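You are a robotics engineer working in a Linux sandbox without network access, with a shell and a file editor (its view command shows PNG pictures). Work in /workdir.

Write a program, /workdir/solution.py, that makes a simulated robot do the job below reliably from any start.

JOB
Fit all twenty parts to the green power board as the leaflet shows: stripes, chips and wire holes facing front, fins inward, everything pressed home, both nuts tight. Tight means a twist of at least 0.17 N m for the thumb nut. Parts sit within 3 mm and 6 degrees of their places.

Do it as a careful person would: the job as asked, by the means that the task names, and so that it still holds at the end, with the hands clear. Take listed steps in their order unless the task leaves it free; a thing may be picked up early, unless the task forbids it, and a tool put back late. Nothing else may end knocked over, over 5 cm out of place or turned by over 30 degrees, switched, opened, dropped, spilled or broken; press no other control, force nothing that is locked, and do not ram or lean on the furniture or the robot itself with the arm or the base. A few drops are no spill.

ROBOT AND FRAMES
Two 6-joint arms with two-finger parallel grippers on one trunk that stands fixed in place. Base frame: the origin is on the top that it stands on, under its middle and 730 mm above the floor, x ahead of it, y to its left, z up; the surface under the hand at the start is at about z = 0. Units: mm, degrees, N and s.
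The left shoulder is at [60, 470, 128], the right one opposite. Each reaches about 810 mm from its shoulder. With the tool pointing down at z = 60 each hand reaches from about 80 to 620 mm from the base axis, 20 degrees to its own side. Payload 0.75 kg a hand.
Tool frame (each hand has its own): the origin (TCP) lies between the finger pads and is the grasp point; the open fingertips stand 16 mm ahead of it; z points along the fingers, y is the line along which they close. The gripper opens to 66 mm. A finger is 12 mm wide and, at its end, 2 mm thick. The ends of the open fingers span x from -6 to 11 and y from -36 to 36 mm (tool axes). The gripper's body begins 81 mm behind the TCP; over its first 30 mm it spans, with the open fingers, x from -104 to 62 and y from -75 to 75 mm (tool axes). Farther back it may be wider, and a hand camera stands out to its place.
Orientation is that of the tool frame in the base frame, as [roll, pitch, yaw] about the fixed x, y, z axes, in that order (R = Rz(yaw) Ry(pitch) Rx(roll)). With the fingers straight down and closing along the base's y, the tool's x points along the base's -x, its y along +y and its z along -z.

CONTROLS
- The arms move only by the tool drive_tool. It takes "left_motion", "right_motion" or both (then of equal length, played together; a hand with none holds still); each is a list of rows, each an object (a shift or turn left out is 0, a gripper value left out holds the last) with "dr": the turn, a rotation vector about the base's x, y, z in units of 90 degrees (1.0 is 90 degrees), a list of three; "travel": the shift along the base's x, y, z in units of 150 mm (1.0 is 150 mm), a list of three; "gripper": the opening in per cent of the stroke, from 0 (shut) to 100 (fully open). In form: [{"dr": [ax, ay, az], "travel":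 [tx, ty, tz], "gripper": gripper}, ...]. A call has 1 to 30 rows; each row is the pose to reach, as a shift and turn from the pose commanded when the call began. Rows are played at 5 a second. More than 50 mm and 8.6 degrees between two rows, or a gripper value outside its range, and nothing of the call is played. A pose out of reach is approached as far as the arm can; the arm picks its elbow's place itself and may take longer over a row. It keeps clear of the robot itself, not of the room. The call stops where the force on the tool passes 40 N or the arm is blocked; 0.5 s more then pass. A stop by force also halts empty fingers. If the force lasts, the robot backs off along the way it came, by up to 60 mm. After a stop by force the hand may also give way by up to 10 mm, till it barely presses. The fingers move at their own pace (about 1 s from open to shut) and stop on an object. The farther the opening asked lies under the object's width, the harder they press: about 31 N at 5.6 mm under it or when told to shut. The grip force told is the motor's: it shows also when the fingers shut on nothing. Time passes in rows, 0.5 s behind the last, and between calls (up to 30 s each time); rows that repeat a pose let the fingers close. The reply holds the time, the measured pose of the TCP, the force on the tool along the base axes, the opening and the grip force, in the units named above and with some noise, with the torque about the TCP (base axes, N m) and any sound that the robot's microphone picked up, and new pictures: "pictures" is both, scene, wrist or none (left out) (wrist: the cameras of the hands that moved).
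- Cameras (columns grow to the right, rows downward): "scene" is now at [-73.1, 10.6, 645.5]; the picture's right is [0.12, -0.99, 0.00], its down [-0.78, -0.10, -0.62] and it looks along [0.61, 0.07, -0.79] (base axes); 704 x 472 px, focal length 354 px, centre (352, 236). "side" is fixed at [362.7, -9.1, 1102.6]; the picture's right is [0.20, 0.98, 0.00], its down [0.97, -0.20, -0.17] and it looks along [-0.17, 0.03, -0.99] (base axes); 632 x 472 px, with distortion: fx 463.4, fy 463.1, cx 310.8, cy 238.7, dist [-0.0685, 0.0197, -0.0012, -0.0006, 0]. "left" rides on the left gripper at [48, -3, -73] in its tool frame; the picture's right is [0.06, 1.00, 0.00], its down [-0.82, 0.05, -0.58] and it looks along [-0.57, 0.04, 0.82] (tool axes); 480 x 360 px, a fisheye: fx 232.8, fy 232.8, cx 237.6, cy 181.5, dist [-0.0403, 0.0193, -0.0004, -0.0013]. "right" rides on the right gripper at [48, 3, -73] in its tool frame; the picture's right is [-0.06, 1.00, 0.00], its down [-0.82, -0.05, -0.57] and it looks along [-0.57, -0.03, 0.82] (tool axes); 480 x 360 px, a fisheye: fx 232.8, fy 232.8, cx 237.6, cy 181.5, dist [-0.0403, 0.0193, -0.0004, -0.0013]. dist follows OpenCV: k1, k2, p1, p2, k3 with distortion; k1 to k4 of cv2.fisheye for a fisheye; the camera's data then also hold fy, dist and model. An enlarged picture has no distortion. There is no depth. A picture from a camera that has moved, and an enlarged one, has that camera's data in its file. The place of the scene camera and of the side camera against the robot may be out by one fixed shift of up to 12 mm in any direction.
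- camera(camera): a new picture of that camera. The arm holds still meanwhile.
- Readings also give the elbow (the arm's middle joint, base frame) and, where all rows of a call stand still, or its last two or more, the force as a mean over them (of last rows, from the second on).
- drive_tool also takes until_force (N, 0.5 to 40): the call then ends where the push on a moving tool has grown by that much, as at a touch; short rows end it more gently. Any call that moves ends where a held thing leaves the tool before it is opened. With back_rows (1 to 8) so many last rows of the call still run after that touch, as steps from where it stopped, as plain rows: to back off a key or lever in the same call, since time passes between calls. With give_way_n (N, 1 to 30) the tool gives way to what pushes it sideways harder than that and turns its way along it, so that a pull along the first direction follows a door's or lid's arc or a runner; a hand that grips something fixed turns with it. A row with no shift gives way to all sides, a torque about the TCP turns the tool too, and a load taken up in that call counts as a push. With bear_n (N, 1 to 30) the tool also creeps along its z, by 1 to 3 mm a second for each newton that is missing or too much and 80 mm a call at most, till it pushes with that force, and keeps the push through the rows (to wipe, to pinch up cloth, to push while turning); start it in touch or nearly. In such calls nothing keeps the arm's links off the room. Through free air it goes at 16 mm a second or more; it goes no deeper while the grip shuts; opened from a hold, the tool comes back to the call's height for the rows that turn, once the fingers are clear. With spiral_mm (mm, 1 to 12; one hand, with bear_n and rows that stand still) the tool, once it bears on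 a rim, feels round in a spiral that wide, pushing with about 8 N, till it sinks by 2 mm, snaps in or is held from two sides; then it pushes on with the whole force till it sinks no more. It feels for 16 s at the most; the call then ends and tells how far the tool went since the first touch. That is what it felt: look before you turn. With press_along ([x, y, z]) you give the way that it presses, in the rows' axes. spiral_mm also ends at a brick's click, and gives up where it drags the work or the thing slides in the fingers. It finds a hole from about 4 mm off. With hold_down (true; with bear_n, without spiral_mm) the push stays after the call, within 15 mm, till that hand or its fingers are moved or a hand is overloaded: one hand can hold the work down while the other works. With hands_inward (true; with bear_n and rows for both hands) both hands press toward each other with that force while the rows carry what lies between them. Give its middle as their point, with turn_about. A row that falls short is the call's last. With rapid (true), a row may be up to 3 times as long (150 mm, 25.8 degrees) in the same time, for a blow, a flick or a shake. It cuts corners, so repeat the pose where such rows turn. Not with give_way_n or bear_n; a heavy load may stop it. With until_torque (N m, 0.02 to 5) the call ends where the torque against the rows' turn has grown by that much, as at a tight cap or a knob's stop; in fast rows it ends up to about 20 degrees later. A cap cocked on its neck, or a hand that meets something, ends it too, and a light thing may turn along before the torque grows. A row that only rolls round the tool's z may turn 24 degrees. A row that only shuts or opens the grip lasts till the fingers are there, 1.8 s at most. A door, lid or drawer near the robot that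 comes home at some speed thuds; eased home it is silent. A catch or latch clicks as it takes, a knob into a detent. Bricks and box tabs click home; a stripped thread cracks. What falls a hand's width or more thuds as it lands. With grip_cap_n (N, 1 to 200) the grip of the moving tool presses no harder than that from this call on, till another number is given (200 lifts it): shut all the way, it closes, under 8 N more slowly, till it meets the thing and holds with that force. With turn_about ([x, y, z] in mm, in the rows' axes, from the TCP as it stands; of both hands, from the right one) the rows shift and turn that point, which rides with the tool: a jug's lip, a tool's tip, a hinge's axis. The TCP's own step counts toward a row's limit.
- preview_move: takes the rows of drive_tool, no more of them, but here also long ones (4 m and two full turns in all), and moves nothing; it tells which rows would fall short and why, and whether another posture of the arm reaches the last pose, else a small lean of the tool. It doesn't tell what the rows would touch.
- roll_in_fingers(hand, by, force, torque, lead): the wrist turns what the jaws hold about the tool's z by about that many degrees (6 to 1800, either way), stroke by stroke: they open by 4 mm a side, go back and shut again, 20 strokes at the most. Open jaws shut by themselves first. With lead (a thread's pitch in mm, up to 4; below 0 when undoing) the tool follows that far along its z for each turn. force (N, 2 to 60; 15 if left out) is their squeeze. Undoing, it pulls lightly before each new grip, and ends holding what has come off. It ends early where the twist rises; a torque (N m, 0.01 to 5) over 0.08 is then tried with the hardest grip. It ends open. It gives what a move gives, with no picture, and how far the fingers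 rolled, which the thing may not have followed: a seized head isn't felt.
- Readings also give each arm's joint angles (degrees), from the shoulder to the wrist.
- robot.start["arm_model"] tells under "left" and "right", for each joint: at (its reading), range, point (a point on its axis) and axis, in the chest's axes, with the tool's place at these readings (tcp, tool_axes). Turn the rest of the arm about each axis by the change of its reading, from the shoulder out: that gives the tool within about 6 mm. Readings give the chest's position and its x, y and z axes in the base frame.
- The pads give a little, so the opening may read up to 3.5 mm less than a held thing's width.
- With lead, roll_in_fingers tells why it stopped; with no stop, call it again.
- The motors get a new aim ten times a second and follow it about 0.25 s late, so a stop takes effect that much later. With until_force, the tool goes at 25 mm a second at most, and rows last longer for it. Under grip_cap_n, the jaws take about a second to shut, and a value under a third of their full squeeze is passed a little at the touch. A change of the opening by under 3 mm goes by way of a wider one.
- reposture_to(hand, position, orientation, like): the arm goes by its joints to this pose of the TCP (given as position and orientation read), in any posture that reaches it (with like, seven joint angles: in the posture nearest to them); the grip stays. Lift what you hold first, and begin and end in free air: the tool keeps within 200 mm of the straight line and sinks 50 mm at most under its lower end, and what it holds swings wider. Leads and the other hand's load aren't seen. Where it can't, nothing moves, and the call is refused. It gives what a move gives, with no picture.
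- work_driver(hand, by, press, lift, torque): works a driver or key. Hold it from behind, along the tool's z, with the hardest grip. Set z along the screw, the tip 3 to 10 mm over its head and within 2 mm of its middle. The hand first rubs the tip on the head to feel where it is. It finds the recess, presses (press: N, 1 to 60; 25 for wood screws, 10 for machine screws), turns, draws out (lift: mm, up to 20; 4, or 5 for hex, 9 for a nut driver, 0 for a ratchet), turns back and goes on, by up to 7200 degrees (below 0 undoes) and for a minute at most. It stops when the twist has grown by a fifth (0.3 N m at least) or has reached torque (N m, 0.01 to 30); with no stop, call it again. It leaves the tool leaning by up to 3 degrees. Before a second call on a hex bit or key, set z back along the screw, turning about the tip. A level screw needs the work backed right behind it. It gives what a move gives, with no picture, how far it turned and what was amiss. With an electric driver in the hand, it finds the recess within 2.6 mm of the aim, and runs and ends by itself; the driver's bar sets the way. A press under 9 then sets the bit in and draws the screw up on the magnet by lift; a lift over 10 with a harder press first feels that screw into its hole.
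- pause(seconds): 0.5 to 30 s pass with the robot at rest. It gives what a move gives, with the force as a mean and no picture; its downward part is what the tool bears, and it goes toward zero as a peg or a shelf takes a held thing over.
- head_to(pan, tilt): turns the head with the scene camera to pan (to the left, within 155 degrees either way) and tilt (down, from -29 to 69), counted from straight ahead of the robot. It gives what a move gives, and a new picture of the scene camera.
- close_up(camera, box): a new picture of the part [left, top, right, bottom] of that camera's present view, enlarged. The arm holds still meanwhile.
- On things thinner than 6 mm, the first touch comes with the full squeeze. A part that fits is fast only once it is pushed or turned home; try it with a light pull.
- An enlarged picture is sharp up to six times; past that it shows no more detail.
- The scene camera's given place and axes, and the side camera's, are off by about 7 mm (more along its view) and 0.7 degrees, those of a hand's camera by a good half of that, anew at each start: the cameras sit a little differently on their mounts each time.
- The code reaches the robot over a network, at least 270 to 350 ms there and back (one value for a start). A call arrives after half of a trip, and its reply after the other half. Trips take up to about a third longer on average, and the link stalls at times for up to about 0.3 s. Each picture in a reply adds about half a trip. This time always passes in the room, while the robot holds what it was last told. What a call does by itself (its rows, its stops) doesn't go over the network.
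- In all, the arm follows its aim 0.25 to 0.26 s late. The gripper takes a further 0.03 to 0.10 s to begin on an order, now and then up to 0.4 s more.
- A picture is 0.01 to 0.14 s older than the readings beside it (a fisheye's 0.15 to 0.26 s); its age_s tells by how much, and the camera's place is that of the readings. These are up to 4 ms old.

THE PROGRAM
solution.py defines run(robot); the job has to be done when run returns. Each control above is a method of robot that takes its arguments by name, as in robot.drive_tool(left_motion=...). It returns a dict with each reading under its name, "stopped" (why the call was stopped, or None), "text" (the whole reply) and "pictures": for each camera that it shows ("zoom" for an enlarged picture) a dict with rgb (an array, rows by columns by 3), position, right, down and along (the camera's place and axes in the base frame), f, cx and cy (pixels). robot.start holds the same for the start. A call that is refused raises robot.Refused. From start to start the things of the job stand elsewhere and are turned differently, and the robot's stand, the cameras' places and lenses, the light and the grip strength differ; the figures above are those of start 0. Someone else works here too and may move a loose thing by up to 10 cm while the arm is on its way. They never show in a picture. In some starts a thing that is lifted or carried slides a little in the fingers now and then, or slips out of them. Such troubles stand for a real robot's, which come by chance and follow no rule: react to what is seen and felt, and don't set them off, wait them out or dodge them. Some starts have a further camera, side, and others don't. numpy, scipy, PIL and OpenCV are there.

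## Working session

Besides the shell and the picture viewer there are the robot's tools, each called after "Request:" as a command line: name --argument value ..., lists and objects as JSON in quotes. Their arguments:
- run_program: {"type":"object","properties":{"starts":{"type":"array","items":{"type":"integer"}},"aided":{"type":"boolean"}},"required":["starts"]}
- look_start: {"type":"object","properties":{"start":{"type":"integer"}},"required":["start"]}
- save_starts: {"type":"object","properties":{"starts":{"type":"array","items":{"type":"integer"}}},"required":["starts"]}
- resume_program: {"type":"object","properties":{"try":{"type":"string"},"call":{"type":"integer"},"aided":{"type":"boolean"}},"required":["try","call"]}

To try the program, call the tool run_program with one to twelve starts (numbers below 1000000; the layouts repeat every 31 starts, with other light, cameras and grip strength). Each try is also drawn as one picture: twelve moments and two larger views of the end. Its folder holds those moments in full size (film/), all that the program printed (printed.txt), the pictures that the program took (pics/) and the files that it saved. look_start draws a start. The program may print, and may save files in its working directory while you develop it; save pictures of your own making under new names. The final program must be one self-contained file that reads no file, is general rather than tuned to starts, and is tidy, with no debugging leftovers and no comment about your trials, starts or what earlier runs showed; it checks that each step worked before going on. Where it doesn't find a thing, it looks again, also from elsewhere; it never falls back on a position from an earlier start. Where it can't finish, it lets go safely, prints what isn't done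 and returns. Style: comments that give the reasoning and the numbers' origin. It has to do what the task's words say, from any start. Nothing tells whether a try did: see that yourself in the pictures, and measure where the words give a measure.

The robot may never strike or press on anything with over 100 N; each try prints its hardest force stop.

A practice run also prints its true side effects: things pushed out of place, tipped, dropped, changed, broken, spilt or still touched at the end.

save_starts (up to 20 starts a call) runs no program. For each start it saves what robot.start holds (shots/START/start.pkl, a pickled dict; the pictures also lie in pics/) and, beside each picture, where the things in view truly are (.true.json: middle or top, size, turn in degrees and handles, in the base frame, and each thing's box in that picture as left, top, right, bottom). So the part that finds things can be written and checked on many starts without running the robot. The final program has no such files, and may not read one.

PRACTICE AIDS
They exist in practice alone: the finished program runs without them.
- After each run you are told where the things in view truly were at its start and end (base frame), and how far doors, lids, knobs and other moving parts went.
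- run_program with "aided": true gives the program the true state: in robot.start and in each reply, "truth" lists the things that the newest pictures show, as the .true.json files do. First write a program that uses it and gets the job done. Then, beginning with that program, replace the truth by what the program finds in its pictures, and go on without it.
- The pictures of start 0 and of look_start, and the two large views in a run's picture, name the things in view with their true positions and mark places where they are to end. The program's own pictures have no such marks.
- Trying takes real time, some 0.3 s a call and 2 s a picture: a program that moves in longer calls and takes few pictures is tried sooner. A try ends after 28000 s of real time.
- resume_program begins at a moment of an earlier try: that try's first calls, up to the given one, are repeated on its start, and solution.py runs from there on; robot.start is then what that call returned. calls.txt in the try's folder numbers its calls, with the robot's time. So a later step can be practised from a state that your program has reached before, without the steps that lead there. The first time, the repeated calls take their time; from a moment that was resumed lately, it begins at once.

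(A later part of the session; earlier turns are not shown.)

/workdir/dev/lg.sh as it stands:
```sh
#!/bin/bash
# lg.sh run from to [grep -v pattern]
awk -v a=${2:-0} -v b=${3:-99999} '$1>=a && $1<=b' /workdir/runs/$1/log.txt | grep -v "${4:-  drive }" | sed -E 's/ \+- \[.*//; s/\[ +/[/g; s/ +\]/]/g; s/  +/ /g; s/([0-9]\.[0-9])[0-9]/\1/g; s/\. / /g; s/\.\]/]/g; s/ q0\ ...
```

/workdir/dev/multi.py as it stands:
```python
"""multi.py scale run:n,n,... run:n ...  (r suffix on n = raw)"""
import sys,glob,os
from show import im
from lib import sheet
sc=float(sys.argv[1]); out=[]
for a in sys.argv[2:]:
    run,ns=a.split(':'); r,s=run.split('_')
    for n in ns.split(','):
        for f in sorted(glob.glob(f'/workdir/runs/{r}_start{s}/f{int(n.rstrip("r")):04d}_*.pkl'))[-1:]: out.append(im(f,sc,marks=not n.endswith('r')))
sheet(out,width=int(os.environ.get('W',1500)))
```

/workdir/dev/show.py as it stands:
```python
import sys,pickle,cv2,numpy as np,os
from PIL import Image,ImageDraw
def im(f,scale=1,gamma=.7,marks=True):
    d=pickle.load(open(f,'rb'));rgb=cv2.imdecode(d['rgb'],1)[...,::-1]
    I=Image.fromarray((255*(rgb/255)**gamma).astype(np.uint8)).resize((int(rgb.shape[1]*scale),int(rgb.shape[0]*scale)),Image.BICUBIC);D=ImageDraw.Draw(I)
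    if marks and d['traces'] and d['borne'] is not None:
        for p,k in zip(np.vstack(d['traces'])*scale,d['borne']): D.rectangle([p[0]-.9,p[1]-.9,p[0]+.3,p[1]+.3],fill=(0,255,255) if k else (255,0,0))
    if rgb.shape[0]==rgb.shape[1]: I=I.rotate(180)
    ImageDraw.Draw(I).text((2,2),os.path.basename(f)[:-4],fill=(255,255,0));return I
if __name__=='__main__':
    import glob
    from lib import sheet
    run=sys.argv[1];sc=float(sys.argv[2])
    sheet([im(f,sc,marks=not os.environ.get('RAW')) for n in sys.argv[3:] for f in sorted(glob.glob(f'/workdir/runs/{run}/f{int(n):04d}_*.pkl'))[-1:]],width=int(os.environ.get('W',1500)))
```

Request:
run_program --starts '[31,32,33,34,35,36,37,38,39,40,41,42]'

```text
start 31: the program ran to its end; ended at 328 s after 202 calls; force stops 0; side effects: none; picture: runs/045_start31/film.png
truly, at the start (base frame, mm): transistor heat sink middle [322.0, 416.0, 32.0], turned -77.0 degrees; transistor heat sink middle [351.0, 288.0, 32.0], turned -77.0 degrees; cooling fan middle [419.0, 298.0, 39.0], turned 13.0 degrees; clamp bar middle [393.0, 416.0, 19.0], turned -77.0 degrees; film capacitor middle [257.0, 431.0, 24.0], turned -77.0 degrees; film capacitor middle [272.0, 364.0, 24.0], turned -77.0 degrees; large transformer middle [357.0, -269.0, 33.0], turned -105.0 degrees; small transformer middle [250.0, -365.0, 24.0], turned -105.0 degrees; ring choke middle [333.0, -354.0, 31.0], turned -15.0 degrees; relay middle [187.0, -344.0, 22.0], turned -105.0 degrees; thumb nut middle [286.0, 301.0, 22.0], turned -77.0 degrees; thumb nut middle [299.0, 242.0, 22.0], turned -77.0 degrees; striped capacitor middle [197.0, 419.0, 34.0], turned -77.0 degrees; striped capacitor middle [211.0, 357.0, 34.0],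 turned 13.0 degrees; striped capacitor middle [224.0, 294.0, 34.0], turned 103.0 degrees; striped capacitor middle [238.0, 232.0, 34.0], turned -77.0 degrees
truly, at the end (base frame, mm): transistor heat sink middle [322.0, 416.0, 32.0], turned -77.0 degrees; transistor heat sink middle [351.0, 288.0, 32.0], turned -77.0 degrees; cooling fan middle [419.0, 298.0, 39.0], turned 13.0 degrees; clamp bar middle [393.0, 416.0, 19.0], turned -77.0 degrees; film capacitor middle [257.0, 431.0, 24.0], turned -77.0 degrees; film capacitor middle [272.0, 364.0, 24.0], turned -77.0 degrees; large transformer middle [355.0, -269.0, 33.0], turned -105.0 degrees; small transformer middle [249.0, -366.0, 24.0], turned -105.0 degrees; ring choke middle [333.0, -354.0, 31.0], turned -15.0 degrees; relay middle [186.0, -346.0, 22.0], turned -105.0 degrees; thumb nut middle [286.0, 301.0, 22.0], turned -77.0 degrees; thumb nut middle [299.0, 242.0, 22.0], turned -77.0 degrees; striped capacitor middle [197.0, 419.0, 34.0], turned -77.0 degrees; striped capacitor middle [211.0, 357.0, 34.0], turned 13.0 degrees; striped capacitor middle [224.0, 294.0, 34.0], turned 103.0 degrees; striped capacitor middle [238.0, 232.0, 34.0], turned -77.0 degrees
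DONE 117 red card
DONE 199 blue card

start 32: the program ran to its end; ended at 403 s after 239 calls; force stops 0; side effects: none; picture: runs/045_start32/film.png
truly, at the start (base frame, mm): transistor heat sink middle [331.0, 484.0, 32.0], turned -89.0 degrees; transistor heat sink middle [333.0, 353.0, 32.0], turned -89.0 degrees; cooling fan middle [402.0, 349.0, 39.0], turned 1.0 degrees; clamp bar middle [401.0, 470.0, 19.0], turned -89.0 degrees; film capacitor middle [270.0, 513.0, 24.0], turned -89.0 degrees; film capacitor middle [271.0, 444.0, 24.0], turned -89.0 degrees; large transformer middle [451.0, -199.0, 33.0], turned -79.0 degrees; small transformer middle [397.0, -332.0, 24.0], turned -79.0 degrees; ring choke middle [467.0, -285.0, 31.0], turned 11.0 degrees; relay middle [332.0, -341.0, 22.0], turned -79.0 degrees; thumb nut middle [272.0, 379.0, 22.0], turned -89.0 degrees; thumb nut middle [273.0, 319.0, 22.0], turned -89.0 degrees; striped capacitor middle [209.0, 513.0, 34.0], turned -89.0 degrees; striped capacitor middle [210.0, 449.0, 34.0], turned 1.0 degrees; striped capacitor middle [211.0, 385.0, 34.0], turned 91.0 degrees; striped capacitor middle [212.0, 322.0, 34.0], turned -89.0 degrees
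truly, at the end (base frame, mm): transistor heat sink middle [331.0, 484.0, 32.0], turned -89.0 degrees; transistor heat sink middle [333.0, 353.0, 32.0], turned -89.0 degrees; cooling fan middle [402.0, 349.0, 39.0], turned 1.0 degrees; clamp bar middle [401.0, 470.0, 19.0], turned -89.0 degrees; film capacitor middle [270.0, 513.0, 24.0], turned -89.0 degrees; film capacitor middle [271.0, 444.0, 24.0], turned -89.0 degrees; large transformer middle [449.0, -199.0, 33.0], turned -78.0 degrees; small transformer middle [397.0, -333.0, 24.0], turned -78.0 degrees; ring choke middle [467.0, -285.0, 31.0], turned 12.0 degrees; relay middle [331.0, -343.0, 22.0], turned -78.0 degrees; thumb nut middle [272.0, 379.0, 22.0], turned -89.0 degrees; thumb nut middle [273.0, 319.0, 22.0], turned -89.0 degrees; striped capacitor middle [209.0, 513.0, 34.0], turned -89.0 degrees; striped capacitor middle [210.0, 449.0, 34.0], turned 1.0 degrees; striped capacitor middle [211.0, 385.0, 34.0], turned 91.0 degrees; striped capacitor middle [212.0, 322.0, 34.0], turned -89.0 degrees
TROUBLE 82 red card the other hand does not see it
DONE 158 red card
DONE 237 blue card

start 33: the program ran to its end; ended at 464 s after 273 calls; force stops 0; side effects: none; picture: runs/045_start33/film.png
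truly, at the start (base frame, mm): transistor heat sink middle [342.0, 416.0, 32.0], turned -95.0 degrees; transistor heat sink middle [330.0, 286.0, 32.0], turned -95.0 degrees; cooling fan middle [399.0, 274.0, 39.0], turned -5.0 degrees; clamp bar middle [409.0, 395.0, 19.0], turned -95.0 degrees; film capacitor middle [284.0, 451.0, 24.0], turned -95.0 degrees; film capacitor middle [278.0, 382.0, 24.0], turned -95.0 degrees; large transformer middle [332.0, -285.0, 33.0], turned -100.0 degrees; small transformer middle [233.0, -390.0, 24.0], turned -100.0 degrees; ring choke middle [316.0, -372.0, 31.0], turned -10.0 degrees; relay middle [169.0, -375.0, 22.0], turned -100.0 degrees; thumb nut middle [272.0, 318.0, 22.0], turned -95.0 degrees; thumb nut middle [267.0, 258.0, 22.0], turned -95.0 degrees; striped capacitor middle [223.0, 457.0, 34.0], turned -95.0 degrees; striped capacitor middle [218.0, 393.0, 34.0], turned -5.0 degrees; striped capacitor middle [212.0, 330.0, 34.0], turned 85.0 degrees; striped capacitor middle [206.0, 267.0, 34.0], turned -95.0 degrees
truly, at the end (base frame, mm): transistor heat sink middle [342.0, 416.0, 32.0], turned -95.0 degrees; transistor heat sink middle [330.0, 286.0, 32.0], turned -95.0 degrees; cooling fan middle [399.0, 274.0, 39.0], turned -5.0 degrees; clamp bar middle [409.0, 395.0, 19.0], turned -95.0 degrees; film capacitor middle [284.0, 451.0, 24.0], turned -95.0 degrees; film capacitor middle [278.0, 382.0, 24.0], turned -95.0 degrees; large transformer middle [332.0, -286.0, 33.0], turned -100.0 degrees; small transformer middle [233.0, -390.0, 24.0], turned -100.0 degrees; ring choke middle [316.0, -372.0, 31.0], turned -10.0 degrees; relay middle [169.0, -375.0, 22.0], turned -100.0 degrees; thumb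 nut middle [272.0, 318.0, 22.0], turned -95.0 degrees; thumb nut middle [267.0, 258.0, 22.0], turned -95.0 degrees; striped capacitor middle [223.0, 457.0, 34.0], turned -95.0 degrees; striped capacitor middle [218.0, 393.0, 34.0], turned -5.0 degrees; striped capacitor middle [212.0, 330.0, 34.0], turned 85.0 degrees; striped capacitor middle [206.0, 267.0, 34.0], turned -95.0 degrees
TROUBLE 75 red card the fingers did not get it
DONE 143 red card
TROUBLE 186 blue card the fingers did not get it
DONE 270 blue card

start 34: the program ran to its end; ended at 286 s after 177 calls; force stops 0; side effects: none; picture: runs/045_start34/film.png
truly, at the start (base frame, mm): transistor heat sink middle [362.0, 493.0, 32.0], turned -90.0 degrees; transistor heat sink middle [361.0, 362.0, 32.0], turned -90.0 degrees; cooling fan middle [430.0, 356.0, 39.0], turned 0.0 degrees; clamp bar middle [431.0, 477.0, 19.0], turned -90.0 degrees; film capacitor middle [301.0, 522.0, 24.0], turned -90.0 degrees; film capacitor middle [301.0, 453.0, 24.0], turned -90.0 degrees; large transformer middle [459.0, -242.0, 33.0], turned -101.0 degrees; small transformer middle [359.0, -345.0, 24.0], turned -101.0 degrees; ring choke middle [442.0, -328.0, 31.0], turned -11.0 degrees; relay middle [295.0, -328.0, 22.0], turned -101.0 degrees; thumb nut middle [301.0, 388.0, 22.0], turned -90.0 degrees; thumb nut middle [300.0, 328.0, 22.0], turned -90.0 degrees; striped capacitor middle [240.0, 523.0, 34.0], turned -90.0 degrees; striped capacitor middle [240.0, 460.0, 34.0], turned 0.0 degrees; striped capacitor middle [239.0, 396.0, 34.0], turned 90.0 degrees; striped capacitor middle [239.0, 332.0, 34.0], turned -90.0 degrees
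truly, at the end (base frame, mm): transistor heat sink middle [362.0, 493.0, 32.0], turned -90.0 degrees; transistor heat sink middle [361.0, 362.0, 32.0], turned -90.0 degrees; cooling fan middle [430.0, 356.0, 39.0], turned 0.0 degrees; clamp bar middle [431.0, 477.0, 19.0], turned -90.0 degrees; film capacitor middle [301.0, 522.0, 24.0], turned -90.0 degrees; film capacitor middle [301.0, 453.0, 24.0], turned -90.0 degrees; large transformer middle [458.0, -242.0, 33.0], turned -101.0 degrees; small transformer middle [358.0, -345.0, 24.0], turned -101.0 degrees; ring choke middle [441.0, -328.0, 31.0], turned -11.0 degrees; relay middle [294.0, -330.0, 22.0], turned -101.0 degrees; thumb nut middle [301.0, 388.0, 22.0], turned -90.0 degrees; thumb nut middle [300.0, 328.0, 22.0], turned -90.0 degrees; striped capacitor middle [240.0, 523.0, 34.0], turned -90.0 degrees; striped capacitor middle [240.0, 460.0, 34.0], turned 0.0 degrees; striped capacitor middle [239.0, 396.0, 34.0], turned 90.0 degrees; striped capacitor middle [239.0, 332.0, 34.0], turned -90.0 degrees
DONE 90 red card
DONE 175 blue card

start 35: the program ran to its end; ended at 341 s after 201 calls; force stops 0; side effects: none; picture: runs/045_start35/film.png
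truly, at the start (base frame, mm): transistor heat sink middle [332.0, 424.0, 32.0], turned -94.0 degrees; transistor heat sink middle [322.0, 294.0, 32.0], turned -94.0 degrees; cooling fan middle [391.0, 283.0, 39.0], turned -4.0 degrees; clamp bar middle [400.0, 403.0, 19.0], turned -94.0 degrees; film capacitor middle [274.0, 458.0, 24.0], turned -94.0 degrees; film capacitor middle [269.0, 389.0, 24.0], turned -94.0 degrees; large transformer middle [392.0, -245.0, 33.0], turned -87.0 degrees; small transformer middle [320.0, -369.0, 24.0], turned -87.0 degrees; ring choke middle [396.0, -333.0, 31.0], turned 3.0 degrees; relay middle [254.0, -369.0, 22.0], turned -87.0 degrees; thumb nut middle [264.0, 325.0, 22.0], turned -94.0 degrees; thumb nut middle [259.0, 265.0, 22.0], turned -94.0 degrees; striped capacitor middle [213.0, 464.0, 34.0], turned -94.0 degrees; striped capacitor middle [208.0, 400.0, 34.0], turned -4.0 degrees; striped capacitor middle [203.0, 337.0, 34.0], turned 86.0 degrees; striped capacitor middle [198.0, 273.0, 34.0], turned -94.0 degrees
truly, at the end (base frame, mm): transistor heat sink middle [332.0, 424.0, 32.0], turned -94.0 degrees; transistor heat sink middle [322.0, 294.0, 32.0], turned -94.0 degrees; cooling fan middle [391.0, 283.0, 39.0], turned -4.0 degrees; clamp bar middle [400.0, 403.0, 19.0], turned -94.0 degrees; film capacitor middle [274.0, 458.0, 24.0], turned -94.0 degrees; film capacitor middle [269.0, 389.0, 24.0], turned -94.0 degrees; large transformer middle [390.0, -246.0, 33.0], turned -87.0 degrees; small transformer middle [320.0, -370.0, 24.0], turned -87.0 degrees; ring choke middle [396.0, -333.0, 31.0], turned 3.0 degrees; relay middle [253.0, -371.0, 22.0], turned -87.0 degrees; thumb nut middle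 [264.0, 325.0, 22.0], turned -94.0 degrees; thumb nut middle [259.0, 265.0, 22.0], turned -94.0 degrees; striped capacitor middle [213.0, 464.0, 34.0], turned -94.0 degrees; striped capacitor middle [208.0, 400.0, 34.0], turned -4.0 degrees; striped capacitor middle [203.0, 337.0, 34.0], turned 86.0 degrees; striped capacitor middle [198.0, 273.0, 34.0], turned -94.0 degrees
DONE 116 red card
DONE 199 blue card

start 36: the program ran to its end; ended at 384 s after 232 calls; force stops 0; side effects: none; picture: runs/045_start36/film.png
truly, at the start (base frame, mm): transistor heat sink middle [346.0, 451.0, 32.0], turned -96.0 degrees; transistor heat sink middle [333.0, 320.0, 32.0], turned -96.0 degrees; cooling fan middle [401.0, 308.0, 39.0], turned -6.0 degrees; clamp bar middle [413.0, 428.0, 19.0], turned -96.0 degrees; film capacitor middle [289.0, 485.0, 24.0], turned -96.0 degrees; film capacitor middle [282.0, 417.0, 24.0], turned -96.0 degrees; large transformer middle [470.0, -242.0, 33.0], turned -94.0 degrees; small transformer middle [383.0, -356.0, 24.0], turned -94.0 degrees; ring choke middle [463.0, -330.0, 31.0], turned -4.0 degrees; relay middle [317.0, -348.0, 22.0], turned -94.0 degrees; thumb nut middle [275.0, 353.0, 22.0], turned -96.0 degrees; thumb nut middle [269.0, 293.0, 22.0], turned -96.0 degrees; striped capacitor middle [228.0, 492.0, 34.0], turned -96.0 degrees; striped capacitor middle [221.0, 429.0, 34.0], turned -6.0 degrees; striped capacitor middle [215.0, 366.0, 34.0], turned 84.0 degrees; striped capacitor middle [209.0, 302.0, 34.0], turned -96.0 degrees
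truly, at the end (base frame, mm): transistor heat sink middle [346.0, 451.0, 32.0], turned -96.0 degrees; transistor heat sink middle [333.0, 320.0, 32.0], turned -96.0 degrees; cooling fan middle [401.0, 308.0, 39.0], turned -6.0 degrees; clamp bar middle [413.0, 428.0, 19.0], turned -96.0 degrees; film capacitor middle [289.0, 485.0, 24.0], turned -96.0 degrees; film capacitor middle [282.0, 417.0, 24.0], turned -96.0 degrees; large transformer middle [468.0, -243.0, 33.0], turned -94.0 degrees; small transformer middle [381.0, -357.0, 24.0], turned -94.0 degrees; ring choke middle [462.0, -331.0, 31.0], turned -4.0 degrees; relay middle [316.0, -349.0, 22.0], turned -94.0 degrees; thumb nut middle [275.0, 353.0, 22.0], turned -96.0 degrees; thumb nut middle [269.0, 293.0, 22.0], turned -96.0 degrees; striped capacitor middle [228.0, 492.0, 34.0], turned -96.0 degrees; striped capacitor middle [221.0, 429.0, 34.0], turned -6.0 degrees; striped capacitor middle [215.0, 366.0, 34.0], turned 84.0 degrees; striped capacitor middle [209.0, 302.0, 34.0], turned -96.0 degrees
DONE 115 red card
TROUBLE 158 blue card the fingers did not get it
DONE 230 blue card

start 37: the program ran to its end; ended at 361 s after 214 calls; force stops 0; side effects: none; picture: runs/045_start37/film.png
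truly, at the start (base frame, mm): transistor heat sink middle [327.0, 418.0, 32.0], turned -89.0 degrees; transistor heat sink middle [329.0, 288.0, 32.0], turned -89.0 degrees; cooling fan middle [398.0, 283.0, 39.0], turned 1.0 degrees; clamp bar middle [396.0, 404.0, 19.0], turned -89.0 degrees; film capacitor middle [266.0, 447.0, 24.0], turned -89.0 degrees; film capacitor middle [267.0, 378.0, 24.0], turned -89.0 degrees; large transformer middle [405.0, -308.0, 33.0], turned -108.0 degrees; small transformer middle [294.0, -398.0, 24.0], turned -108.0 degrees; ring choke middle [378.0, -391.0, 31.0], turned -18.0 degrees; relay middle [232.0, -375.0, 22.0], turned -108.0 degrees; thumb nut middle [268.0, 313.0, 22.0], turned -89.0 degrees; thumb nut middle [269.0, 253.0, 22.0], turned -89.0 degrees; striped capacitor middle [204.0, 447.0, 34.0], turned -89.0 degrees; striped capacitor middle [205.0, 383.0, 34.0], turned 1.0 degrees; striped capacitor middle [206.0, 319.0, 34.0], turned 91.0 degrees; striped capacitor middle [207.0, 256.0, 34.0], turned -89.0 degrees
truly, at the end (base frame, mm): transistor heat sink middle [327.0, 418.0, 32.0], turned -89.0 degrees; transistor heat sink middle [329.0, 288.0, 32.0], turned -89.0 degrees; cooling fan middle [398.0, 283.0, 39.0], turned 1.0 degrees; clamp bar middle [396.0, 404.0, 19.0], turned -89.0 degrees; film capacitor middle [266.0, 447.0, 24.0], turned -89.0 degrees; film capacitor middle [267.0, 378.0, 24.0], turned -89.0 degrees; large transformer middle [404.0, -308.0, 33.0], turned -108.0 degrees; small transformer middle [293.0, -399.0, 24.0], turned -108.0 degrees; ring choke middle [377.0, -392.0, 31.0], turned -18.0 degrees; relay middle [231.0, -376.0, 22.0], turned -108.0 degrees; thumb nut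 middle [268.0, 313.0, 22.0], turned -89.0 degrees; thumb nut middle [269.0, 253.0, 22.0], turned -89.0 degrees; striped capacitor middle [204.0, 447.0, 34.0], turned -89.0 degrees; striped capacitor middle [205.0, 383.0, 34.0], turned 1.0 degrees; striped capacitor middle [206.0, 319.0, 34.0], turned 91.0 degrees; striped capacitor middle [207.0, 256.0, 34.0], turned -89.0 degrees
DONE 129 blue card
DONE 212 red card

start 38: the program ran to its end; ended at 407 s after 250 calls; force stops 0; side effects: none; picture: runs/045_start38/film.png
truly, at the start (base frame, mm): transistor heat sink middle [333.0, 425.0, 32.0], turned -92.0 degrees; transistor heat sink middle [328.0, 294.0, 32.0], turned -92.0 degrees; cooling fan middle [397.0, 286.0, 39.0], turned -2.0 degrees; clamp bar middle [401.0, 407.0, 19.0], turned -92.0 degrees; film capacitor middle [273.0, 456.0, 24.0], turned -92.0 degrees; film capacitor middle [271.0, 387.0, 24.0], turned -92.0 degrees; large transformer middle [374.0, -266.0, 33.0], turned -94.0 degrees; small transformer middle [289.0, -381.0, 24.0], turned -94.0 degrees; ring choke middle [369.0, -353.0, 31.0], turned -4.0 degrees; relay middle [223.0, -373.0, 22.0], turned -94.0 degrees; thumb nut middle [268.0, 323.0, 22.0], turned -92.0 degrees; thumb nut middle [266.0, 263.0, 22.0], turned -92.0 degrees; striped capacitor middle [212.0, 459.0, 34.0], turned -92.0 degrees; striped capacitor middle [210.0, 396.0, 34.0], turned -2.0 degrees; striped capacitor middle [207.0, 332.0, 34.0], turned 88.0 degrees; striped capacitor middle [205.0, 269.0, 34.0], turned -92.0 degrees
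truly, at the end (base frame, mm): transistor heat sink middle [333.0, 425.0, 32.0], turned -92.0 degrees; transistor heat sink middle [328.0, 294.0, 32.0], turned -92.0 degrees; cooling fan middle [397.0, 286.0, 39.0], turned -2.0 degrees; clamp bar middle [401.0, 407.0, 19.0], turned -92.0 degrees; film capacitor middle [273.0, 456.0, 24.0], turned -92.0 degrees; film capacitor middle [271.0, 387.0, 24.0], turned -92.0 degrees; large transformer middle [373.0, -266.0, 33.0], turned -94.0 degrees; small transformer middle [288.0, -382.0, 24.0], turned -94.0 degrees; ring choke middle [368.0, -354.0, 31.0], turned -4.0 degrees; relay middle [222.0, -374.0, 22.0], turned -94.0 degrees; thumb nut middle [268.0, 323.0, 22.0], turned -92.0 degrees; thumb nut middle [266.0, 263.0, 22.0], turned -92.0 degrees; striped capacitor middle [212.0, 459.0, 34.0], turned -92.0 degrees; striped capacitor middle [210.0, 396.0, 34.0], turned -2.0 degrees; striped capacitor middle [207.0, 332.0, 34.0], turned 88.0 degrees; striped capacitor middle [205.0, 269.0, 34.0], turned -92.0 degrees
TROUBLE 97 blue card it is not seen in the fingers
DONE 169 blue card
DONE 248 red card

start 39: the program ran to its end; ended at 367 s after 214 calls; force stops 0; side effects: none; picture: runs/045_start39/film.png
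truly, at the start (base frame, mm): transistor heat sink middle [353.0, 419.0, 32.0], turned -83.0 degrees; transistor heat sink middle [368.0, 288.0, 32.0], turned -83.0 degrees; cooling fan middle [437.0, 291.0, 39.0], turned 7.0 degrees; clamp bar middle [423.0, 411.0, 19.0], turned -83.0 degrees; film capacitor middle [289.0, 440.0, 24.0], turned -83.0 degrees; film capacitor middle [297.0, 372.0, 24.0], turned -83.0 degrees; large transformer middle [412.0, -281.0, 33.0], turned -75.0 degrees; small transformer middle [367.0, -417.0, 24.0], turned -75.0 degrees; ring choke middle [434.0, -366.0, 31.0], turned 15.0 degrees; relay middle [302.0, -430.0, 22.0], turned -75.0 degrees; thumb nut middle [305.0, 308.0, 22.0], turned -83.0 degrees; thumb nut middle [312.0, 248.0, 22.0], turned -83.0 degrees; striped capacitor middle [228.0, 434.0, 34.0], turned -83.0 degrees; striped capacitor middle [236.0, 371.0, 34.0], turned 7.0 degrees; striped capacitor middle [243.0, 308.0, 34.0], turned 97.0 degrees; striped capacitor middle [251.0, 244.0, 34.0], turned -83.0 degrees
truly, at the end (base frame, mm): transistor heat sink middle [353.0, 419.0, 32.0], turned -83.0 degrees; transistor heat sink middle [368.0, 288.0, 32.0], turned -83.0 degrees; cooling fan middle [437.0, 291.0, 39.0], turned 7.0 degrees; clamp bar middle [423.0, 411.0, 19.0], turned -83.0 degrees; film capacitor middle [289.0, 440.0, 24.0], turned -83.0 degrees; film capacitor middle [297.0, 372.0, 24.0], turned -83.0 degrees; large transformer middle [411.0, -281.0, 33.0], turned -75.0 degrees; small transformer middle [366.0, -418.0, 24.0], turned -75.0 degrees; ring choke middle [433.0, -366.0, 31.0], turned 15.0 degrees; relay middle [302.0, -432.0, 22.0], turned -75.0 degrees; thumb nut middle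 [305.0, 308.0, 22.0], turned -83.0 degrees; thumb nut middle [312.0, 248.0, 22.0], turned -83.0 degrees; striped capacitor middle [228.0, 434.0, 34.0], turned -83.0 degrees; striped capacitor middle [236.0, 371.0, 34.0], turned 7.0 degrees; striped capacitor middle [243.0, 308.0, 34.0], turned 97.0 degrees; striped capacitor middle [251.0, 244.0, 34.0], turned -83.0 degrees
DONE 114 blue card
DONE 211 red card

start 40: the program ran to its end; ended at 419 s after 248 calls; force stops 0; side effects: none; picture: runs/045_start40/film.png
truly, at the start (base frame, mm): transistor heat sink middle [317.0, 404.0, 32.0], turned -84.0 degrees; transistor heat sink middle [331.0, 274.0, 32.0], turned -84.0 degrees; cooling fan middle [401.0, 276.0, 39.0], turned 6.0 degrees; clamp bar middle [388.0, 396.0, 19.0], turned -84.0 degrees; film capacitor middle [254.0, 426.0, 24.0], turned -84.0 degrees; film capacitor middle [261.0, 357.0, 24.0], turned -84.0 degrees; large transformer middle [367.0, -322.0, 33.0], turned -127.0 degrees; small transformer middle [233.0, -372.0, 24.0], turned -127.0 degrees; ring choke middle [315.0, -393.0, 31.0], turned -37.0 degrees; relay middle [182.0, -330.0, 22.0], turned -127.0 degrees; thumb nut middle [268.0, 293.0, 22.0], turned -84.0 degrees; thumb nut middle [275.0, 234.0, 22.0], turned -84.0 degrees; striped capacitor middle [193.0, 420.0, 34.0], turned -84.0 degrees; striped capacitor middle [200.0, 357.0, 34.0], turned 6.0 degrees; striped capacitor middle [207.0, 294.0, 34.0], turned 96.0 degrees; striped capacitor middle [214.0, 230.0, 34.0], turned -84.0 degrees
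truly, at the end (base frame, mm): transistor heat sink middle [317.0, 404.0, 32.0], turned -84.0 degrees; transistor heat sink middle [331.0, 274.0, 32.0], turned -84.0 degrees; cooling fan middle [401.0, 276.0, 39.0], turned 6.0 degrees; clamp bar middle [388.0, 396.0, 19.0], turned -84.0 degrees; film capacitor middle [254.0, 426.0, 24.0], turned -84.0 degrees; film capacitor middle [261.0, 357.0, 24.0], turned -84.0 degrees; large transformer middle [366.0, -323.0, 33.0], turned -126.0 degrees; small transformer middle [231.0, -373.0, 24.0], turned -126.0 degrees; ring choke middle [314.0, -394.0, 31.0], turned -36.0 degrees; relay middle [180.0, -331.0, 22.0], turned -126.0 degrees; thumb nut middle [268.0, 293.0, 22.0], turned -84.0 degrees; thumb nut middle [275.0, 234.0, 22.0], turned -84.0 degrees; striped capacitor middle [193.0, 420.0, 34.0], turned -84.0 degrees; striped capacitor middle [200.0, 357.0, 34.0], turned 6.0 degrees; striped capacitor middle [207.0, 294.0, 34.0], turned 96.0 degrees; striped capacitor middle [214.0, 230.0, 34.0], turned -84.0 degrees
DONE 86 blue card
TROUBLE 175 red card it is not seen in the fingers
DONE 246 red card

start 41: the program ran to its end; ended at 346 s after 200 calls; force stops 0; side effects: none; picture: runs/045_start41/film.png
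truly, at the start (base frame, mm): transistor heat sink middle [407.0, 474.0, 32.0], turned -94.0 degrees; transistor heat sink middle [397.0, 343.0, 32.0], turned -94.0 degrees; cooling fan middle [466.0, 333.0, 39.0], turned -4.0 degrees; clamp bar middle [475.0, 454.0, 19.0], turned -94.0 degrees; film capacitor middle [348.0, 507.0, 24.0], turned -94.0 degrees; film capacitor middle [343.0, 438.0, 24.0], turned -94.0 degrees; large transformer middle [319.0, -227.0, 33.0], turned -99.0 degrees; small transformer middle [223.0, -334.0, 24.0], turned -99.0 degrees; ring choke middle [305.0, -314.0, 31.0], turned -9.0 degrees; relay middle [159.0, -321.0, 22.0], turned -99.0 degrees; thumb nut middle [339.0, 374.0, 22.0], turned -94.0 degrees; thumb nut middle [335.0, 314.0, 22.0], turned -94.0 degrees; striped capacitor middle [287.0, 512.0, 34.0], turned -94.0 degrees; striped capacitor middle [283.0, 449.0, 34.0], turned -4.0 degrees; striped capacitor middle [278.0, 385.0, 34.0], turned 86.0 degrees; striped capacitor middle [274.0, 322.0, 34.0], turned -94.0 degrees
truly, at the end (base frame, mm): transistor heat sink middle [407.0, 474.0, 32.0], turned -94.0 degrees; transistor heat sink middle [397.0, 343.0, 32.0], turned -94.0 degrees; cooling fan middle [466.0, 333.0, 39.0], turned -4.0 degrees; clamp bar middle [475.0, 454.0, 19.0], turned -94.0 degrees; film capacitor middle [348.0, 507.0, 24.0], turned -94.0 degrees; film capacitor middle [343.0, 438.0, 24.0], turned -94.0 degrees; large transformer middle [317.0, -228.0, 33.0], turned -98.0 degrees; small transformer middle [222.0, -336.0, 24.0], turned -98.0 degrees; ring choke middle [304.0, -315.0, 31.0], turned -8.0 degrees; relay middle [158.0, -323.0, 22.0], turned -98.0 degrees; thumb nut middle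 [339.0, 374.0, 22.0], turned -94.0 degrees; thumb nut middle [335.0, 314.0, 22.0], turned -94.0 degrees; striped capacitor middle [287.0, 512.0, 34.0], turned -94.0 degrees; striped capacitor middle [283.0, 449.0, 34.0], turned -4.0 degrees; striped capacitor middle [278.0, 385.0, 34.0], turned 86.0 degrees; striped capacitor middle [274.0, 322.0, 34.0], turned -94.0 degrees
DONE 116 blue card
DONE 198 red card

start 42: the program ran to its end; ended at 338 s after 198 calls; force stops 0; side effects: none; picture: runs/045_start42/film.png
truly, at the start (base frame, mm): transistor heat sink middle [323.0, 436.0, 32.0], turned -90.0 degrees; transistor heat sink middle [323.0, 305.0, 32.0], turned -90.0 degrees; cooling fan middle [392.0, 300.0, 39.0], turned 0.0 degrees; clamp bar middle [392.0, 421.0, 19.0], turned -90.0 degrees; film capacitor middle [262.0, 465.0, 24.0], turned -90.0 degrees; film capacitor middle [262.0, 396.0, 24.0], turned -90.0 degrees; large transformer middle [336.0, -319.0, 33.0], turned -115.0 degrees; small transformer middle [215.0, -396.0, 24.0], turned -115.0 degrees; ring choke middle [300.0, -399.0, 31.0], turned -25.0 degrees; relay middle [157.0, -365.0, 22.0], turned -115.0 degrees; thumb nut middle [262.0, 332.0, 22.0], turned -90.0 degrees; thumb nut middle [262.0, 272.0, 22.0], turned -90.0 degrees; striped capacitor middle [201.0, 466.0, 34.0], turned -90.0 degrees; striped capacitor middle [201.0, 402.0, 34.0], turned 0.0 degrees; striped capacitor middle [201.0, 339.0, 34.0], turned 90.0 degrees; striped capacitor middle [201.0, 275.0, 34.0], turned -90.0 degrees
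truly, at the end (base frame, mm): transistor heat sink middle [323.0, 436.0, 32.0], turned -90.0 degrees; transistor heat sink middle [323.0, 305.0, 32.0], turned -90.0 degrees; cooling fan middle [392.0, 300.0, 39.0], turned 0.0 degrees; clamp bar middle [392.0, 421.0, 19.0], turned -90.0 degrees; film capacitor middle [262.0, 465.0, 24.0], turned -90.0 degrees; film capacitor middle [262.0, 396.0, 24.0], turned -90.0 degrees; large transformer middle [335.0, -319.0, 33.0], turned -114.0 degrees; small transformer middle [214.0, -397.0, 24.0], turned -114.0 degrees; ring choke middle [299.0, -399.0, 31.0], turned -24.0 degrees; relay middle [155.0, -367.0, 22.0], turned -114.0 degrees; thumb nut middle [262.0, 332.0, 22.0], turned -90.0 degrees; thumb nut middle [262.0, 272.0, 22.0], turned -90.0 degrees; striped capacitor middle [201.0, 466.0, 34.0], turned -90.0 degrees; striped capacitor middle [201.0, 402.0, 34.0], turned 0.0 degrees; striped capacitor middle [201.0, 339.0, 34.0], turned 90.0 degrees; striped capacitor middle [201.0, 275.0, 34.0], turned -90.0 degrees
DONE 114 blue card
DONE 196 red card
```

```bash
cd /workdir; cp -r src src_v12; W=130 dev/lg.sh 045_start38 88 97 | grep -v moved; W=130 dev/lg.sh 045_start40 166 175 | grep -v moved; grep -c RETRY runs/045_*/log.txt | tr '\n' ' '; grep -c SPIRAL runs/045_*/log.txt | tr '\n' ' '; cd dev; python multi.py 0.8 045_38:97,97r 045_40:175,175r 045_32:82
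```

```text
88 132s fit meet q.4 319 [2.7 -0.9 1.8 -0.7 0.0 0.3] [0.6 0.0 0.1 0.2 -0.2 -0.2 -0.3]
89 132s fit meet q.4 214 [2.8 -0.9 3.5 -0.9 0.0 0.7] [0.6 0.0 0.0 0.0 -0.2 -0.0 -0.2]
92 137s shut [-1.0 0.2 0.7 -0.1 -0.1 -0.0] width 44 38.7
95 143s repos r 0 {'hand': 'right', 'position': [270.5266753680217, -269.9055963868706, 238.1615581664278], 'orientation': [176.05
97 146s fit part q.4 255 [1.6 0.0 -3.3 -1.9 -0.2 1.1] 
97 146s fit part q.4 254 [1.6 0.0 -3.3 -1.8 -0.2 1.1] 
97 146s fit part q.3 255 [-2.5 -0.2 -4.1 -2.5 12.1 1.3] 
97 146s fit part q.4 242 [-5.5 0.0 -0.1 -8.9 9.2 7.1] 
97 146s TROUBLE blue card it is not seen in the fingers
168 276s sink [1.7 -0.5 7.5 -0.3 -0.5 0.0] [2.1 -10.9 1.7]
169 284s SPIRAL -2.40158842640247
170 288s pressed 12 -2.50972226234075 [2.6 -10.0 21.8] 
171 290s pressed 18 -3.63934278156215 [1.2 -3.1 25.1] 
172 292s pressed 25 -9.22428755894715 [-0.1 -2.4 27.1] 
172 292s RETRY
174 295s fit bearings q.8 523 [-0.0 -0.1 0.0 0.0 -0.1 0.0] [-0.0 -0.1 0.0 0.0 -0.1 0.0]
175 295s fit part q.4 345 [-3.9 -1.0 3.8 0.7 -1.4 1.4] 
175 295s fit part q.4 340 [-3.9 -0.9 4 0.8 -1.3 1.5] 
175 295s fit part q.4 344 [-3.8 -0.7 3.5 1.9 -2.2 2.5] 
175 295s fit part q.4 368 [-3.6 -0.5 3.3 2.8 -2.4 3] 
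175 295s TROUBLE red card it is not seen in the fingers
runs/045_start31/log.txt:0 runs/045_start32/log.txt:0 runs/045_start33/log.txt:0 runs/045_start34/log.txt:0 runs/045_start35/log.txt:0 runs/045_start36/log.txt:0 runs/045_start37/log.txt:0 runs/045_start38/log.txt:0 runs/045_start39/log.txt:1 runs/045_start40/log.txt:1 runs/045_start41/log.txt:0 runs/045_start42/log.txt:0 runs/045_start31/log.txt:0 runs/045_start32/log.txt:0 runs/045_start33/log.txt:0 runs/045_start34/log.txt:0 runs/045_start35/log.txt:0 runs/045_start36/log.txt:0 runs/045_start37/log.txt:0 runs/045_start38/log.txt:0 runs/045_start39/log.txt:0 runs/045_start40/log.txt:2 runs/045_start41/log.txt:0 runs/045_start42/log.txt:0 
```

View /workdir/tmp/m.png

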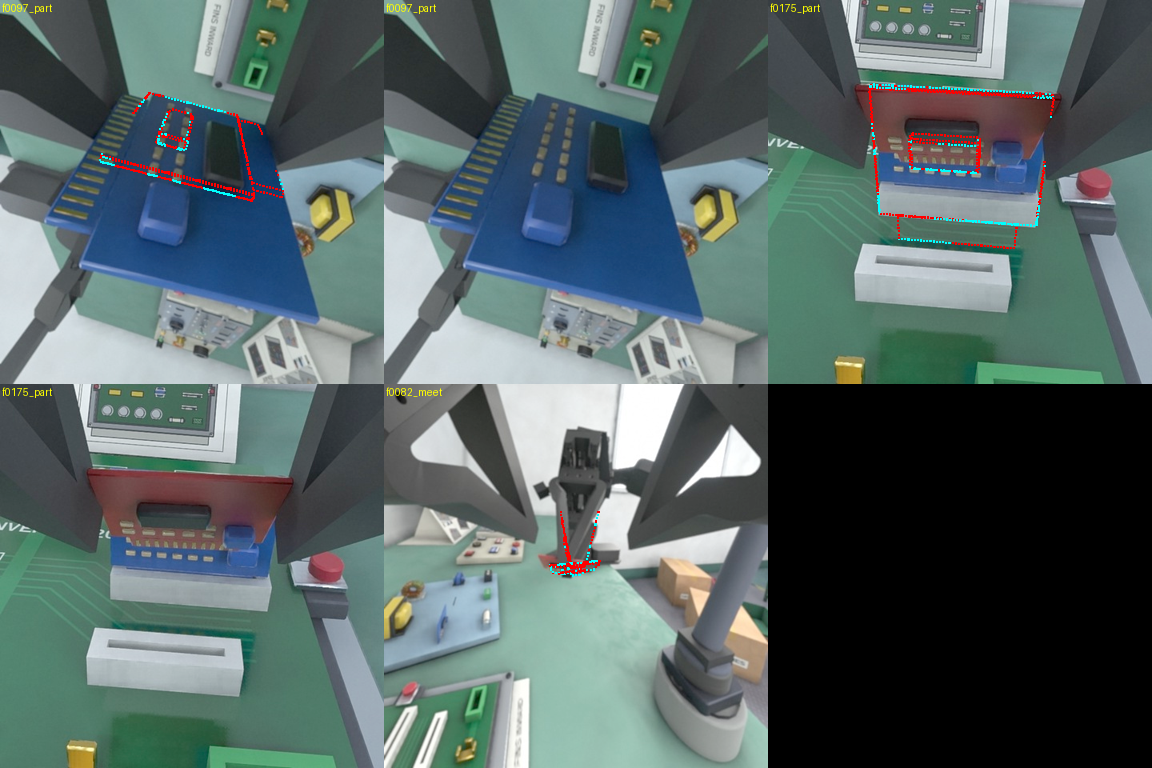

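```bash
cd /workdir; grep "GRIP" runs/045_start40/log.txt | cut -c1-200; W=150 dev/lg.sh 045_start40 155 172 zzz; grep -B12 RETRY runs/045_start39/log.txt | cut -c1-150 | grep -v "moved\|drive"; grep -h "sink" runs/045_*/log.txt | cut -c1-80 | head -60
```

```text
24 16s GRIP blue card [('right', 0.0, 51.6, [0, 0, 9, 0, 0, 0])]
58 78s GRIP blue card [('right', 0.9, 51.6, [0, 0, 9, 0, 0, 180])]
87 132s GRIP red card [('right', 0.2, 39.6, [0, 0, 9, 0, 0, 0])]
119 183s GRIP red card [('right', 2.2, 39.6, [0, 0, 7, 127, 0, 127]), ('left', 6.0, 39.6, [0, 0, 23, 0, -30, 0])]
198 329s GRIP red card [('left', 1.2, 44, [0, 0, 14, -69, 69, -69]), ('right', 3.7, 39.6, [0, 0, 9, 0, 0, 0])]
155 262s drive l 12 [308.1, -69.9, 141.6] F [-4.9, 16.3, 0.5] o 38.7 32.9 
155 262s moved [-4.9 1.1 -7.6 0.8 0.7 -0.2] sag [0 0.7 0.5 -0.1 -0.2 0] far
156 264s drive l 4 [308.7, -69.5, 87.1] F [5.1, -17.0, 1.4] o 38.7 32.9 
156 264s moved [-6.0 1.3 -10.0 0.9 0.5 -0.3] sag [-0.0 1 0.6 0.0 -0.2 0.0] 
157 264s fit bearings q.8 529 [1.0 -0.9 0.9 0.2 -0.7 0.0] [1.0 -0.9 0.9 0.2 -0.7 0.0]
158 264s fit part q.7 393 [0.4 -0.0 -0.5 0.1 0.2 0.0] 
158 264s hold [-0.4 -0.0 -1.4 0.0 0.5 -0.0]
158 264s likeliest [24.3 112.8] [0 0] 0 0.0 0.0
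159 264s fit bearings q.8 526 [0.0 0.0 -0.5 0.0 -0.0 -0.0] [0.0 0.0 -0.5 0.0 -0.0 -0.0]
160 264s fit part q.7 392 [-0 0.0 -0.0 0 -0.0 -0.0] 
160 264s hold [-0.4 -0.0 -1.4 0.0 0.5 -0.0]
161 268s drive l 2 [309.1, -72.7, 87.0] F [2.1, -7.7, 1.3] o 38.7 33.0 
161 268s moved [1.6 -0.5 3.7 -0.1 0.0 0.2] sag [-0.0 0.9 0.3 0.1 0.0 -0.0] 
162 269s drive l 2 [308.6, -71.7, 76.7] F [0.1, -0.2, 1.7] o 38.7 33.1 
162 269s moved [-4.0 0.4 -4.8 0.4 0.1 -0.3] sag [-0.0 1.2 0.4 0.1 0.0 0.0] 
163 271s drive l 2 [308.8, -72.0, 76.8] F [-0.6, 0.2, 0.6] o 38.7 33.1 
163 271s moved [-3.7 0.1 -4.8 0.3 0.1 -0.4] sag [-0 1.4 0.5 0.1 -0.0 0.0] 
164 271s fit bearings q.8 504 [0.3 0.0 0.8 -0.1 0.1 -0.0] [0.3 0.0 0.8 -0.1 0.1 -0.0]
165 271s fit part q.7 389 [0.0 -0.0 -0.0 -0.1 -0.1 0.1] 
165 271s hold [-0.4 -0.0 -1.5 -0.0 0.3 0.0]
166 273s drive l 2 [308.8, -72.2, 75.5] F [1.3, -10.5, 0.0] o 38.7 32.8 
166 273s moved [-3.3 -0.3 -2.9 0.2 0.2 -0.1] sag [0.0 1.6 0.5 0.1 -0.0 0.0] 
167 274s drive l 2 [310.4, -71.9, 77.9] F [-0.2, 0.3, 0.1] o 38.7 33.2 
167 274s moved [-0.7 -0.0 -1.6 0.2 0.0 -0.2] sag [0.0 1.7 0.4 0.1 0 -0.0] 
168 276s drive l 5 [311.6, -72.3, 75.2] F [2.1, -10.9, 1.7] o 38.7 32.9 
168 276s moved [3.3 -0.3 3.0 -0.2 -0.5 0.2] sag [0.0 1.7 0.4 0.1 0 -0.0] 
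168 276s sink [1.7 -0.5 7.5 -0.3 -0.5 0.0] [2.1 -10.9 1.7]
169 284s drive l 3 {'bear_n': 15, 'spiral_mm': 3, 'press_along': [0, 0, -1]} [317.7, -76.6, 65.0] F [0.8, -1.8, 2.0] o 38.7 32.7 stopped in row 3 (lef
169 284s SPIRAL -2.40158842640247
170 288s drive l 13 [317.7, -75.5, 64.9] F [3.0, -10.6, 21.6] o 38.7 33.0 
170 288s pressed 12 -2.50972226234075 [2.6 -10.0 21.8] 
171 290s drive l 6 [315.9, -75.4, 63.8] F [2.3, -5.8, 25.5] o 38.7 32.8 
171 290s pressed 18 -3.63934278156215 [1.2 -3.1 25.1] 
172 292s drive l 7 [307.3, -75.1, 58.3] F [-1.2, -4.0, 26.1] o 39.0 33.1 
172 292s pressed 25 -9.22428755894715 [-0.1 -2.4 27.1] 
172 292s RETRY
190 323s     sink [ 0.58 -1.88  7.32 -0.53 -0.09  0.12] [ 0.5 -2.2  3.3]
191 325s     sink [ 1.28 -2.12  4.76 -0.51 -0.39  0.12] [ 0.1 -5.6  7.2]
192 328s     pressed 12 4.22699158185916 [ 0.24  0.49 19.44] 
193 330s     pressed 18 3.575033049617929 [ 1.15  3.66 22.54] 
194 332s     pressed 25 1.6369949329072568 [  5.71 -11.64  34.59] 
194 332s     RETRY
111 162s     sink [ 0.53 -0.34  6.55 -0.21 -0.11  0.15] [ 0.2 -1.8  4. ]
112 164s     sink [ 0.41 -0.5   3.9  -0.17 -0.53 -0.14] [-0.9 -3.8  9.3]
193 311s     sink [ 0.21  0.07  5.21 -0.09 -0.19 -0.06] [ 0.5 -4.6  4.9]
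194 312s     sink [ 0.26 -0.52  4.43 -0.34 -0.37 -0.13] [-1.4 -0.7  9.3]
152 252s     sink [-0.03  0.64  5.51 -0.    0.   -0.02] [-0.8  0.6  4.8]
153 253s     sink [ 0.27 -0.88  1.68 -0.23 -0.18 -0.09] [ 1.7 -4.3  8.2]
154 254s     sink [ 0.26 -1.1  -0.27 -0.32 -0.07 -0.02] [ 3.  -6.1  9.5]
231 387s     sink [ 0.18  0.21  7.25 -0.03 -0.11 -0.08] [  7.5 -14.2   2.8]
232 389s     sink [-0.24 -0.17  4.84 -0.14 -0.11 -0.05] [ 0.1 -1.   8. ]
137 217s     sink [ 0.36 -0.67  6.38 -0.32 -0.26  0.27] [-0.2 -1.8  6.2]
138 218s     sink [ 0.04 -1.08  4.08 -0.32 -0.26  0.06] [-3.2 11.6  7.3]
264 448s     sink [-0.04  0.39  6.95  0.14 -0.17 -0.42] [1.1 1.4 3. ]
265 449s     sink [-0.05  0.72  4.43  0.24 -0.16 -0.31] [-0.5 -0.6  9.3]
84 124s     sink [ 0.37 -0.47  6.23  0.29 -0.02  0.07] [-4.1 -4.5  1.1]
85 126s     sink [ 0.49 -0.22  4.24  0.38 -0.1   0.2 ] [-1.  -1.7  7.4]
169 270s     sink [ 0.68  0.14  4.07 -0.13 -0.23  0.03] [ 2.5 -5.7  8.7]
170 272s     sink [ 0.59 -0.44  3.01 -0.23 -0.32 -0.  ] [ 1.3 -5.  11.4]
110 178s     sink [-0.34  0.08  6.64 -0.01 -0.1   0.11] [ 1.  -2.4  4.7]
111 180s     sink [-0.22 -0.71  4.88 -0.26 -0.07  0.32] [-1.9  0.7  8.7]
193 324s     sink [ 0.77  0.18  7.1   0.06 -0.25  0.07] [-0.6  5.4  1.6]
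194 325s     sink [ 0.84 -0.28  5.41 -0.27 -0.29  0.37] [-0.2  3.8  5. ]
109 164s     sink [ 0.64 -0.54  6.88 -0.3  -0.24  0.11] [ 2.1 -3.1  4.1]
110 166s     sink [ 0.52 -0.78  4.87 -0.4  -0.24  0.09] [ 1.1 -2.5  8.9]
223 367s     sink [ 0.28 -0.56  5.51 -0.26 -0.18 -0.18] [1.9 3.5 4.3]
224 369s     sink [ 0.23  0.15  2.79  0.1  -0.27 -0.03] [ 0.8  3.  10.2]
225 370s     sink [ 0.13  0.15  2.69  0.1  -0.27 -0.03] [-1.4  0.1  8.7]
122 199s     sink [ 0.02 -0.42  5.66 -0.15  0.18 -0.02] [-1.4 -2.5  5.3]
123 201s     sink [ 0.22  0.32  1.84  0.13 -0.03 -0.05] [0.8 1.3 8.8]
124 202s     sink [ 0.29  0.31  1.42  0.12 -0.13 -0.06] [0.3 0.2 8.8]
205 341s     sink [ 1.04 -1.37  7.03 -0.24 -0.15 -0.03] [-0.1  1.   3.2]
206 343s     sink [ 0.89 -0.64  2.55 -0.34 -0.64 -0.05] [-1.   9.7  3.6]
207 344s     sink [ 0.91 -0.63  2.54 -0.34 -0.44  0.05] [-1.2  1.   5.3]
162 261s     sink [ 0.35  0.93  6.67 -0.11  0.06  0.  ] [0.1 1.9 4.7]
163 262s     sink [ 0.42  0.72  3.47 -0.01  0.09  0.22] [ 0.5 -0.8 11.1]
164 264s     sink [ 0.26  0.77  1.58  0.02 -0.01 -0.16] [ 0.5 -0.2 10.4]
242 390s     sink [ 0.65 -0.89  5.52 -0.05 -0.16  0.13] [ 0.2 -2.1  8.1]
243 391s     sink [ 0.84 -0.84  4.05 -0.33 -0.26  0.13] [-1.   1.2  5.2]
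108 175s     sink [-0.18 -0.7   6.9  -0.14 -0.    0.03] [ 0.4 -2.4  4.2]
109 177s     sink [-0.19 -0.49  1.29  0.06 -0.5  -0.05] [-0.6 -6.   9. ]
110 178s     sink [-0.2  -0.51  1.2   0.05 -0.5  -0.24] [-1.8  1.7  3.3]
190 323s     sink [ 0.58 -1.88  7.32 -0.53 -0.09  0.12] [ 0.5 -2.2  3.3]
191 325s     sink [ 1.28 -2.12  4.76 -0.51 -0.39  0.12] [ 0.1 -5.6  7.2]
203 342s     sink [ 0.04 -0.69  6.3  -0.06  0.07  0.15] [-1.7  1.6  2.7]
204 344s     sink [ 3.28 -1.35  4.89 -0.36 -0.76 -0.12] [ 1.5 -6.4  2. ]
80 123s     sink [-0.74  1.07  8.32  0.1  -0.1   0.09] [1.2 1.1 4.2]
81 125s     sink [-0.4   0.97  5.78  0.1   0.01  0.1 ] [ 0.   1.2 10.9]
168 276s     sink [ 1.71 -0.56  7.52 -0.32 -0.57  0.07] [  2.1 -10.9   1.7]
240 404s     sink [ 0.16  0.28  5.61  0.04 -0.08  0.08] [2.3 1.5 4.5]
241 406s     sink [ 0.08  0.66  3.01  0.25 -0.08  0.1 ] [ 1.   0.5 10.8]
110 177s     sink [ 0.63 -0.49  5.31  0.16  0.   -0.15] [-1.5  1.7  4.2]
111 178s     sink [ 0.39 -0.97  4.86 -0.34 -0.23  0.09] [ 5.1 -9.8  7.9]
192 330s     sink [-0.09 -0.49  6.02  0.01 -0.08  0.06] [-0.5  0.3  5.7]
193 331s     sink [-0.16 -1.15  5.2  -0.1   0.01  0.14] [ 0.5 -1.1  7.9]
108 173s     sink [-0.93  0.32  4.22  0.01 -0.    0.1 ] [  0.8 -12.5   7.7]
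109 174s     sink [-1.01 -0.16  3.16 -0.07 -0.2  -0.14] [-1.7  0.6  9.2]
191 325s     sink [-0.28 -0.38  4.57  0.06  0.08 -0.14] [ 1.1 -7.1  6.6]
192 326s     sink [-0.2  -0.6  -0.18 -0.02 -0.33 -0.38] [-1.8 -9.2 12.2]
```

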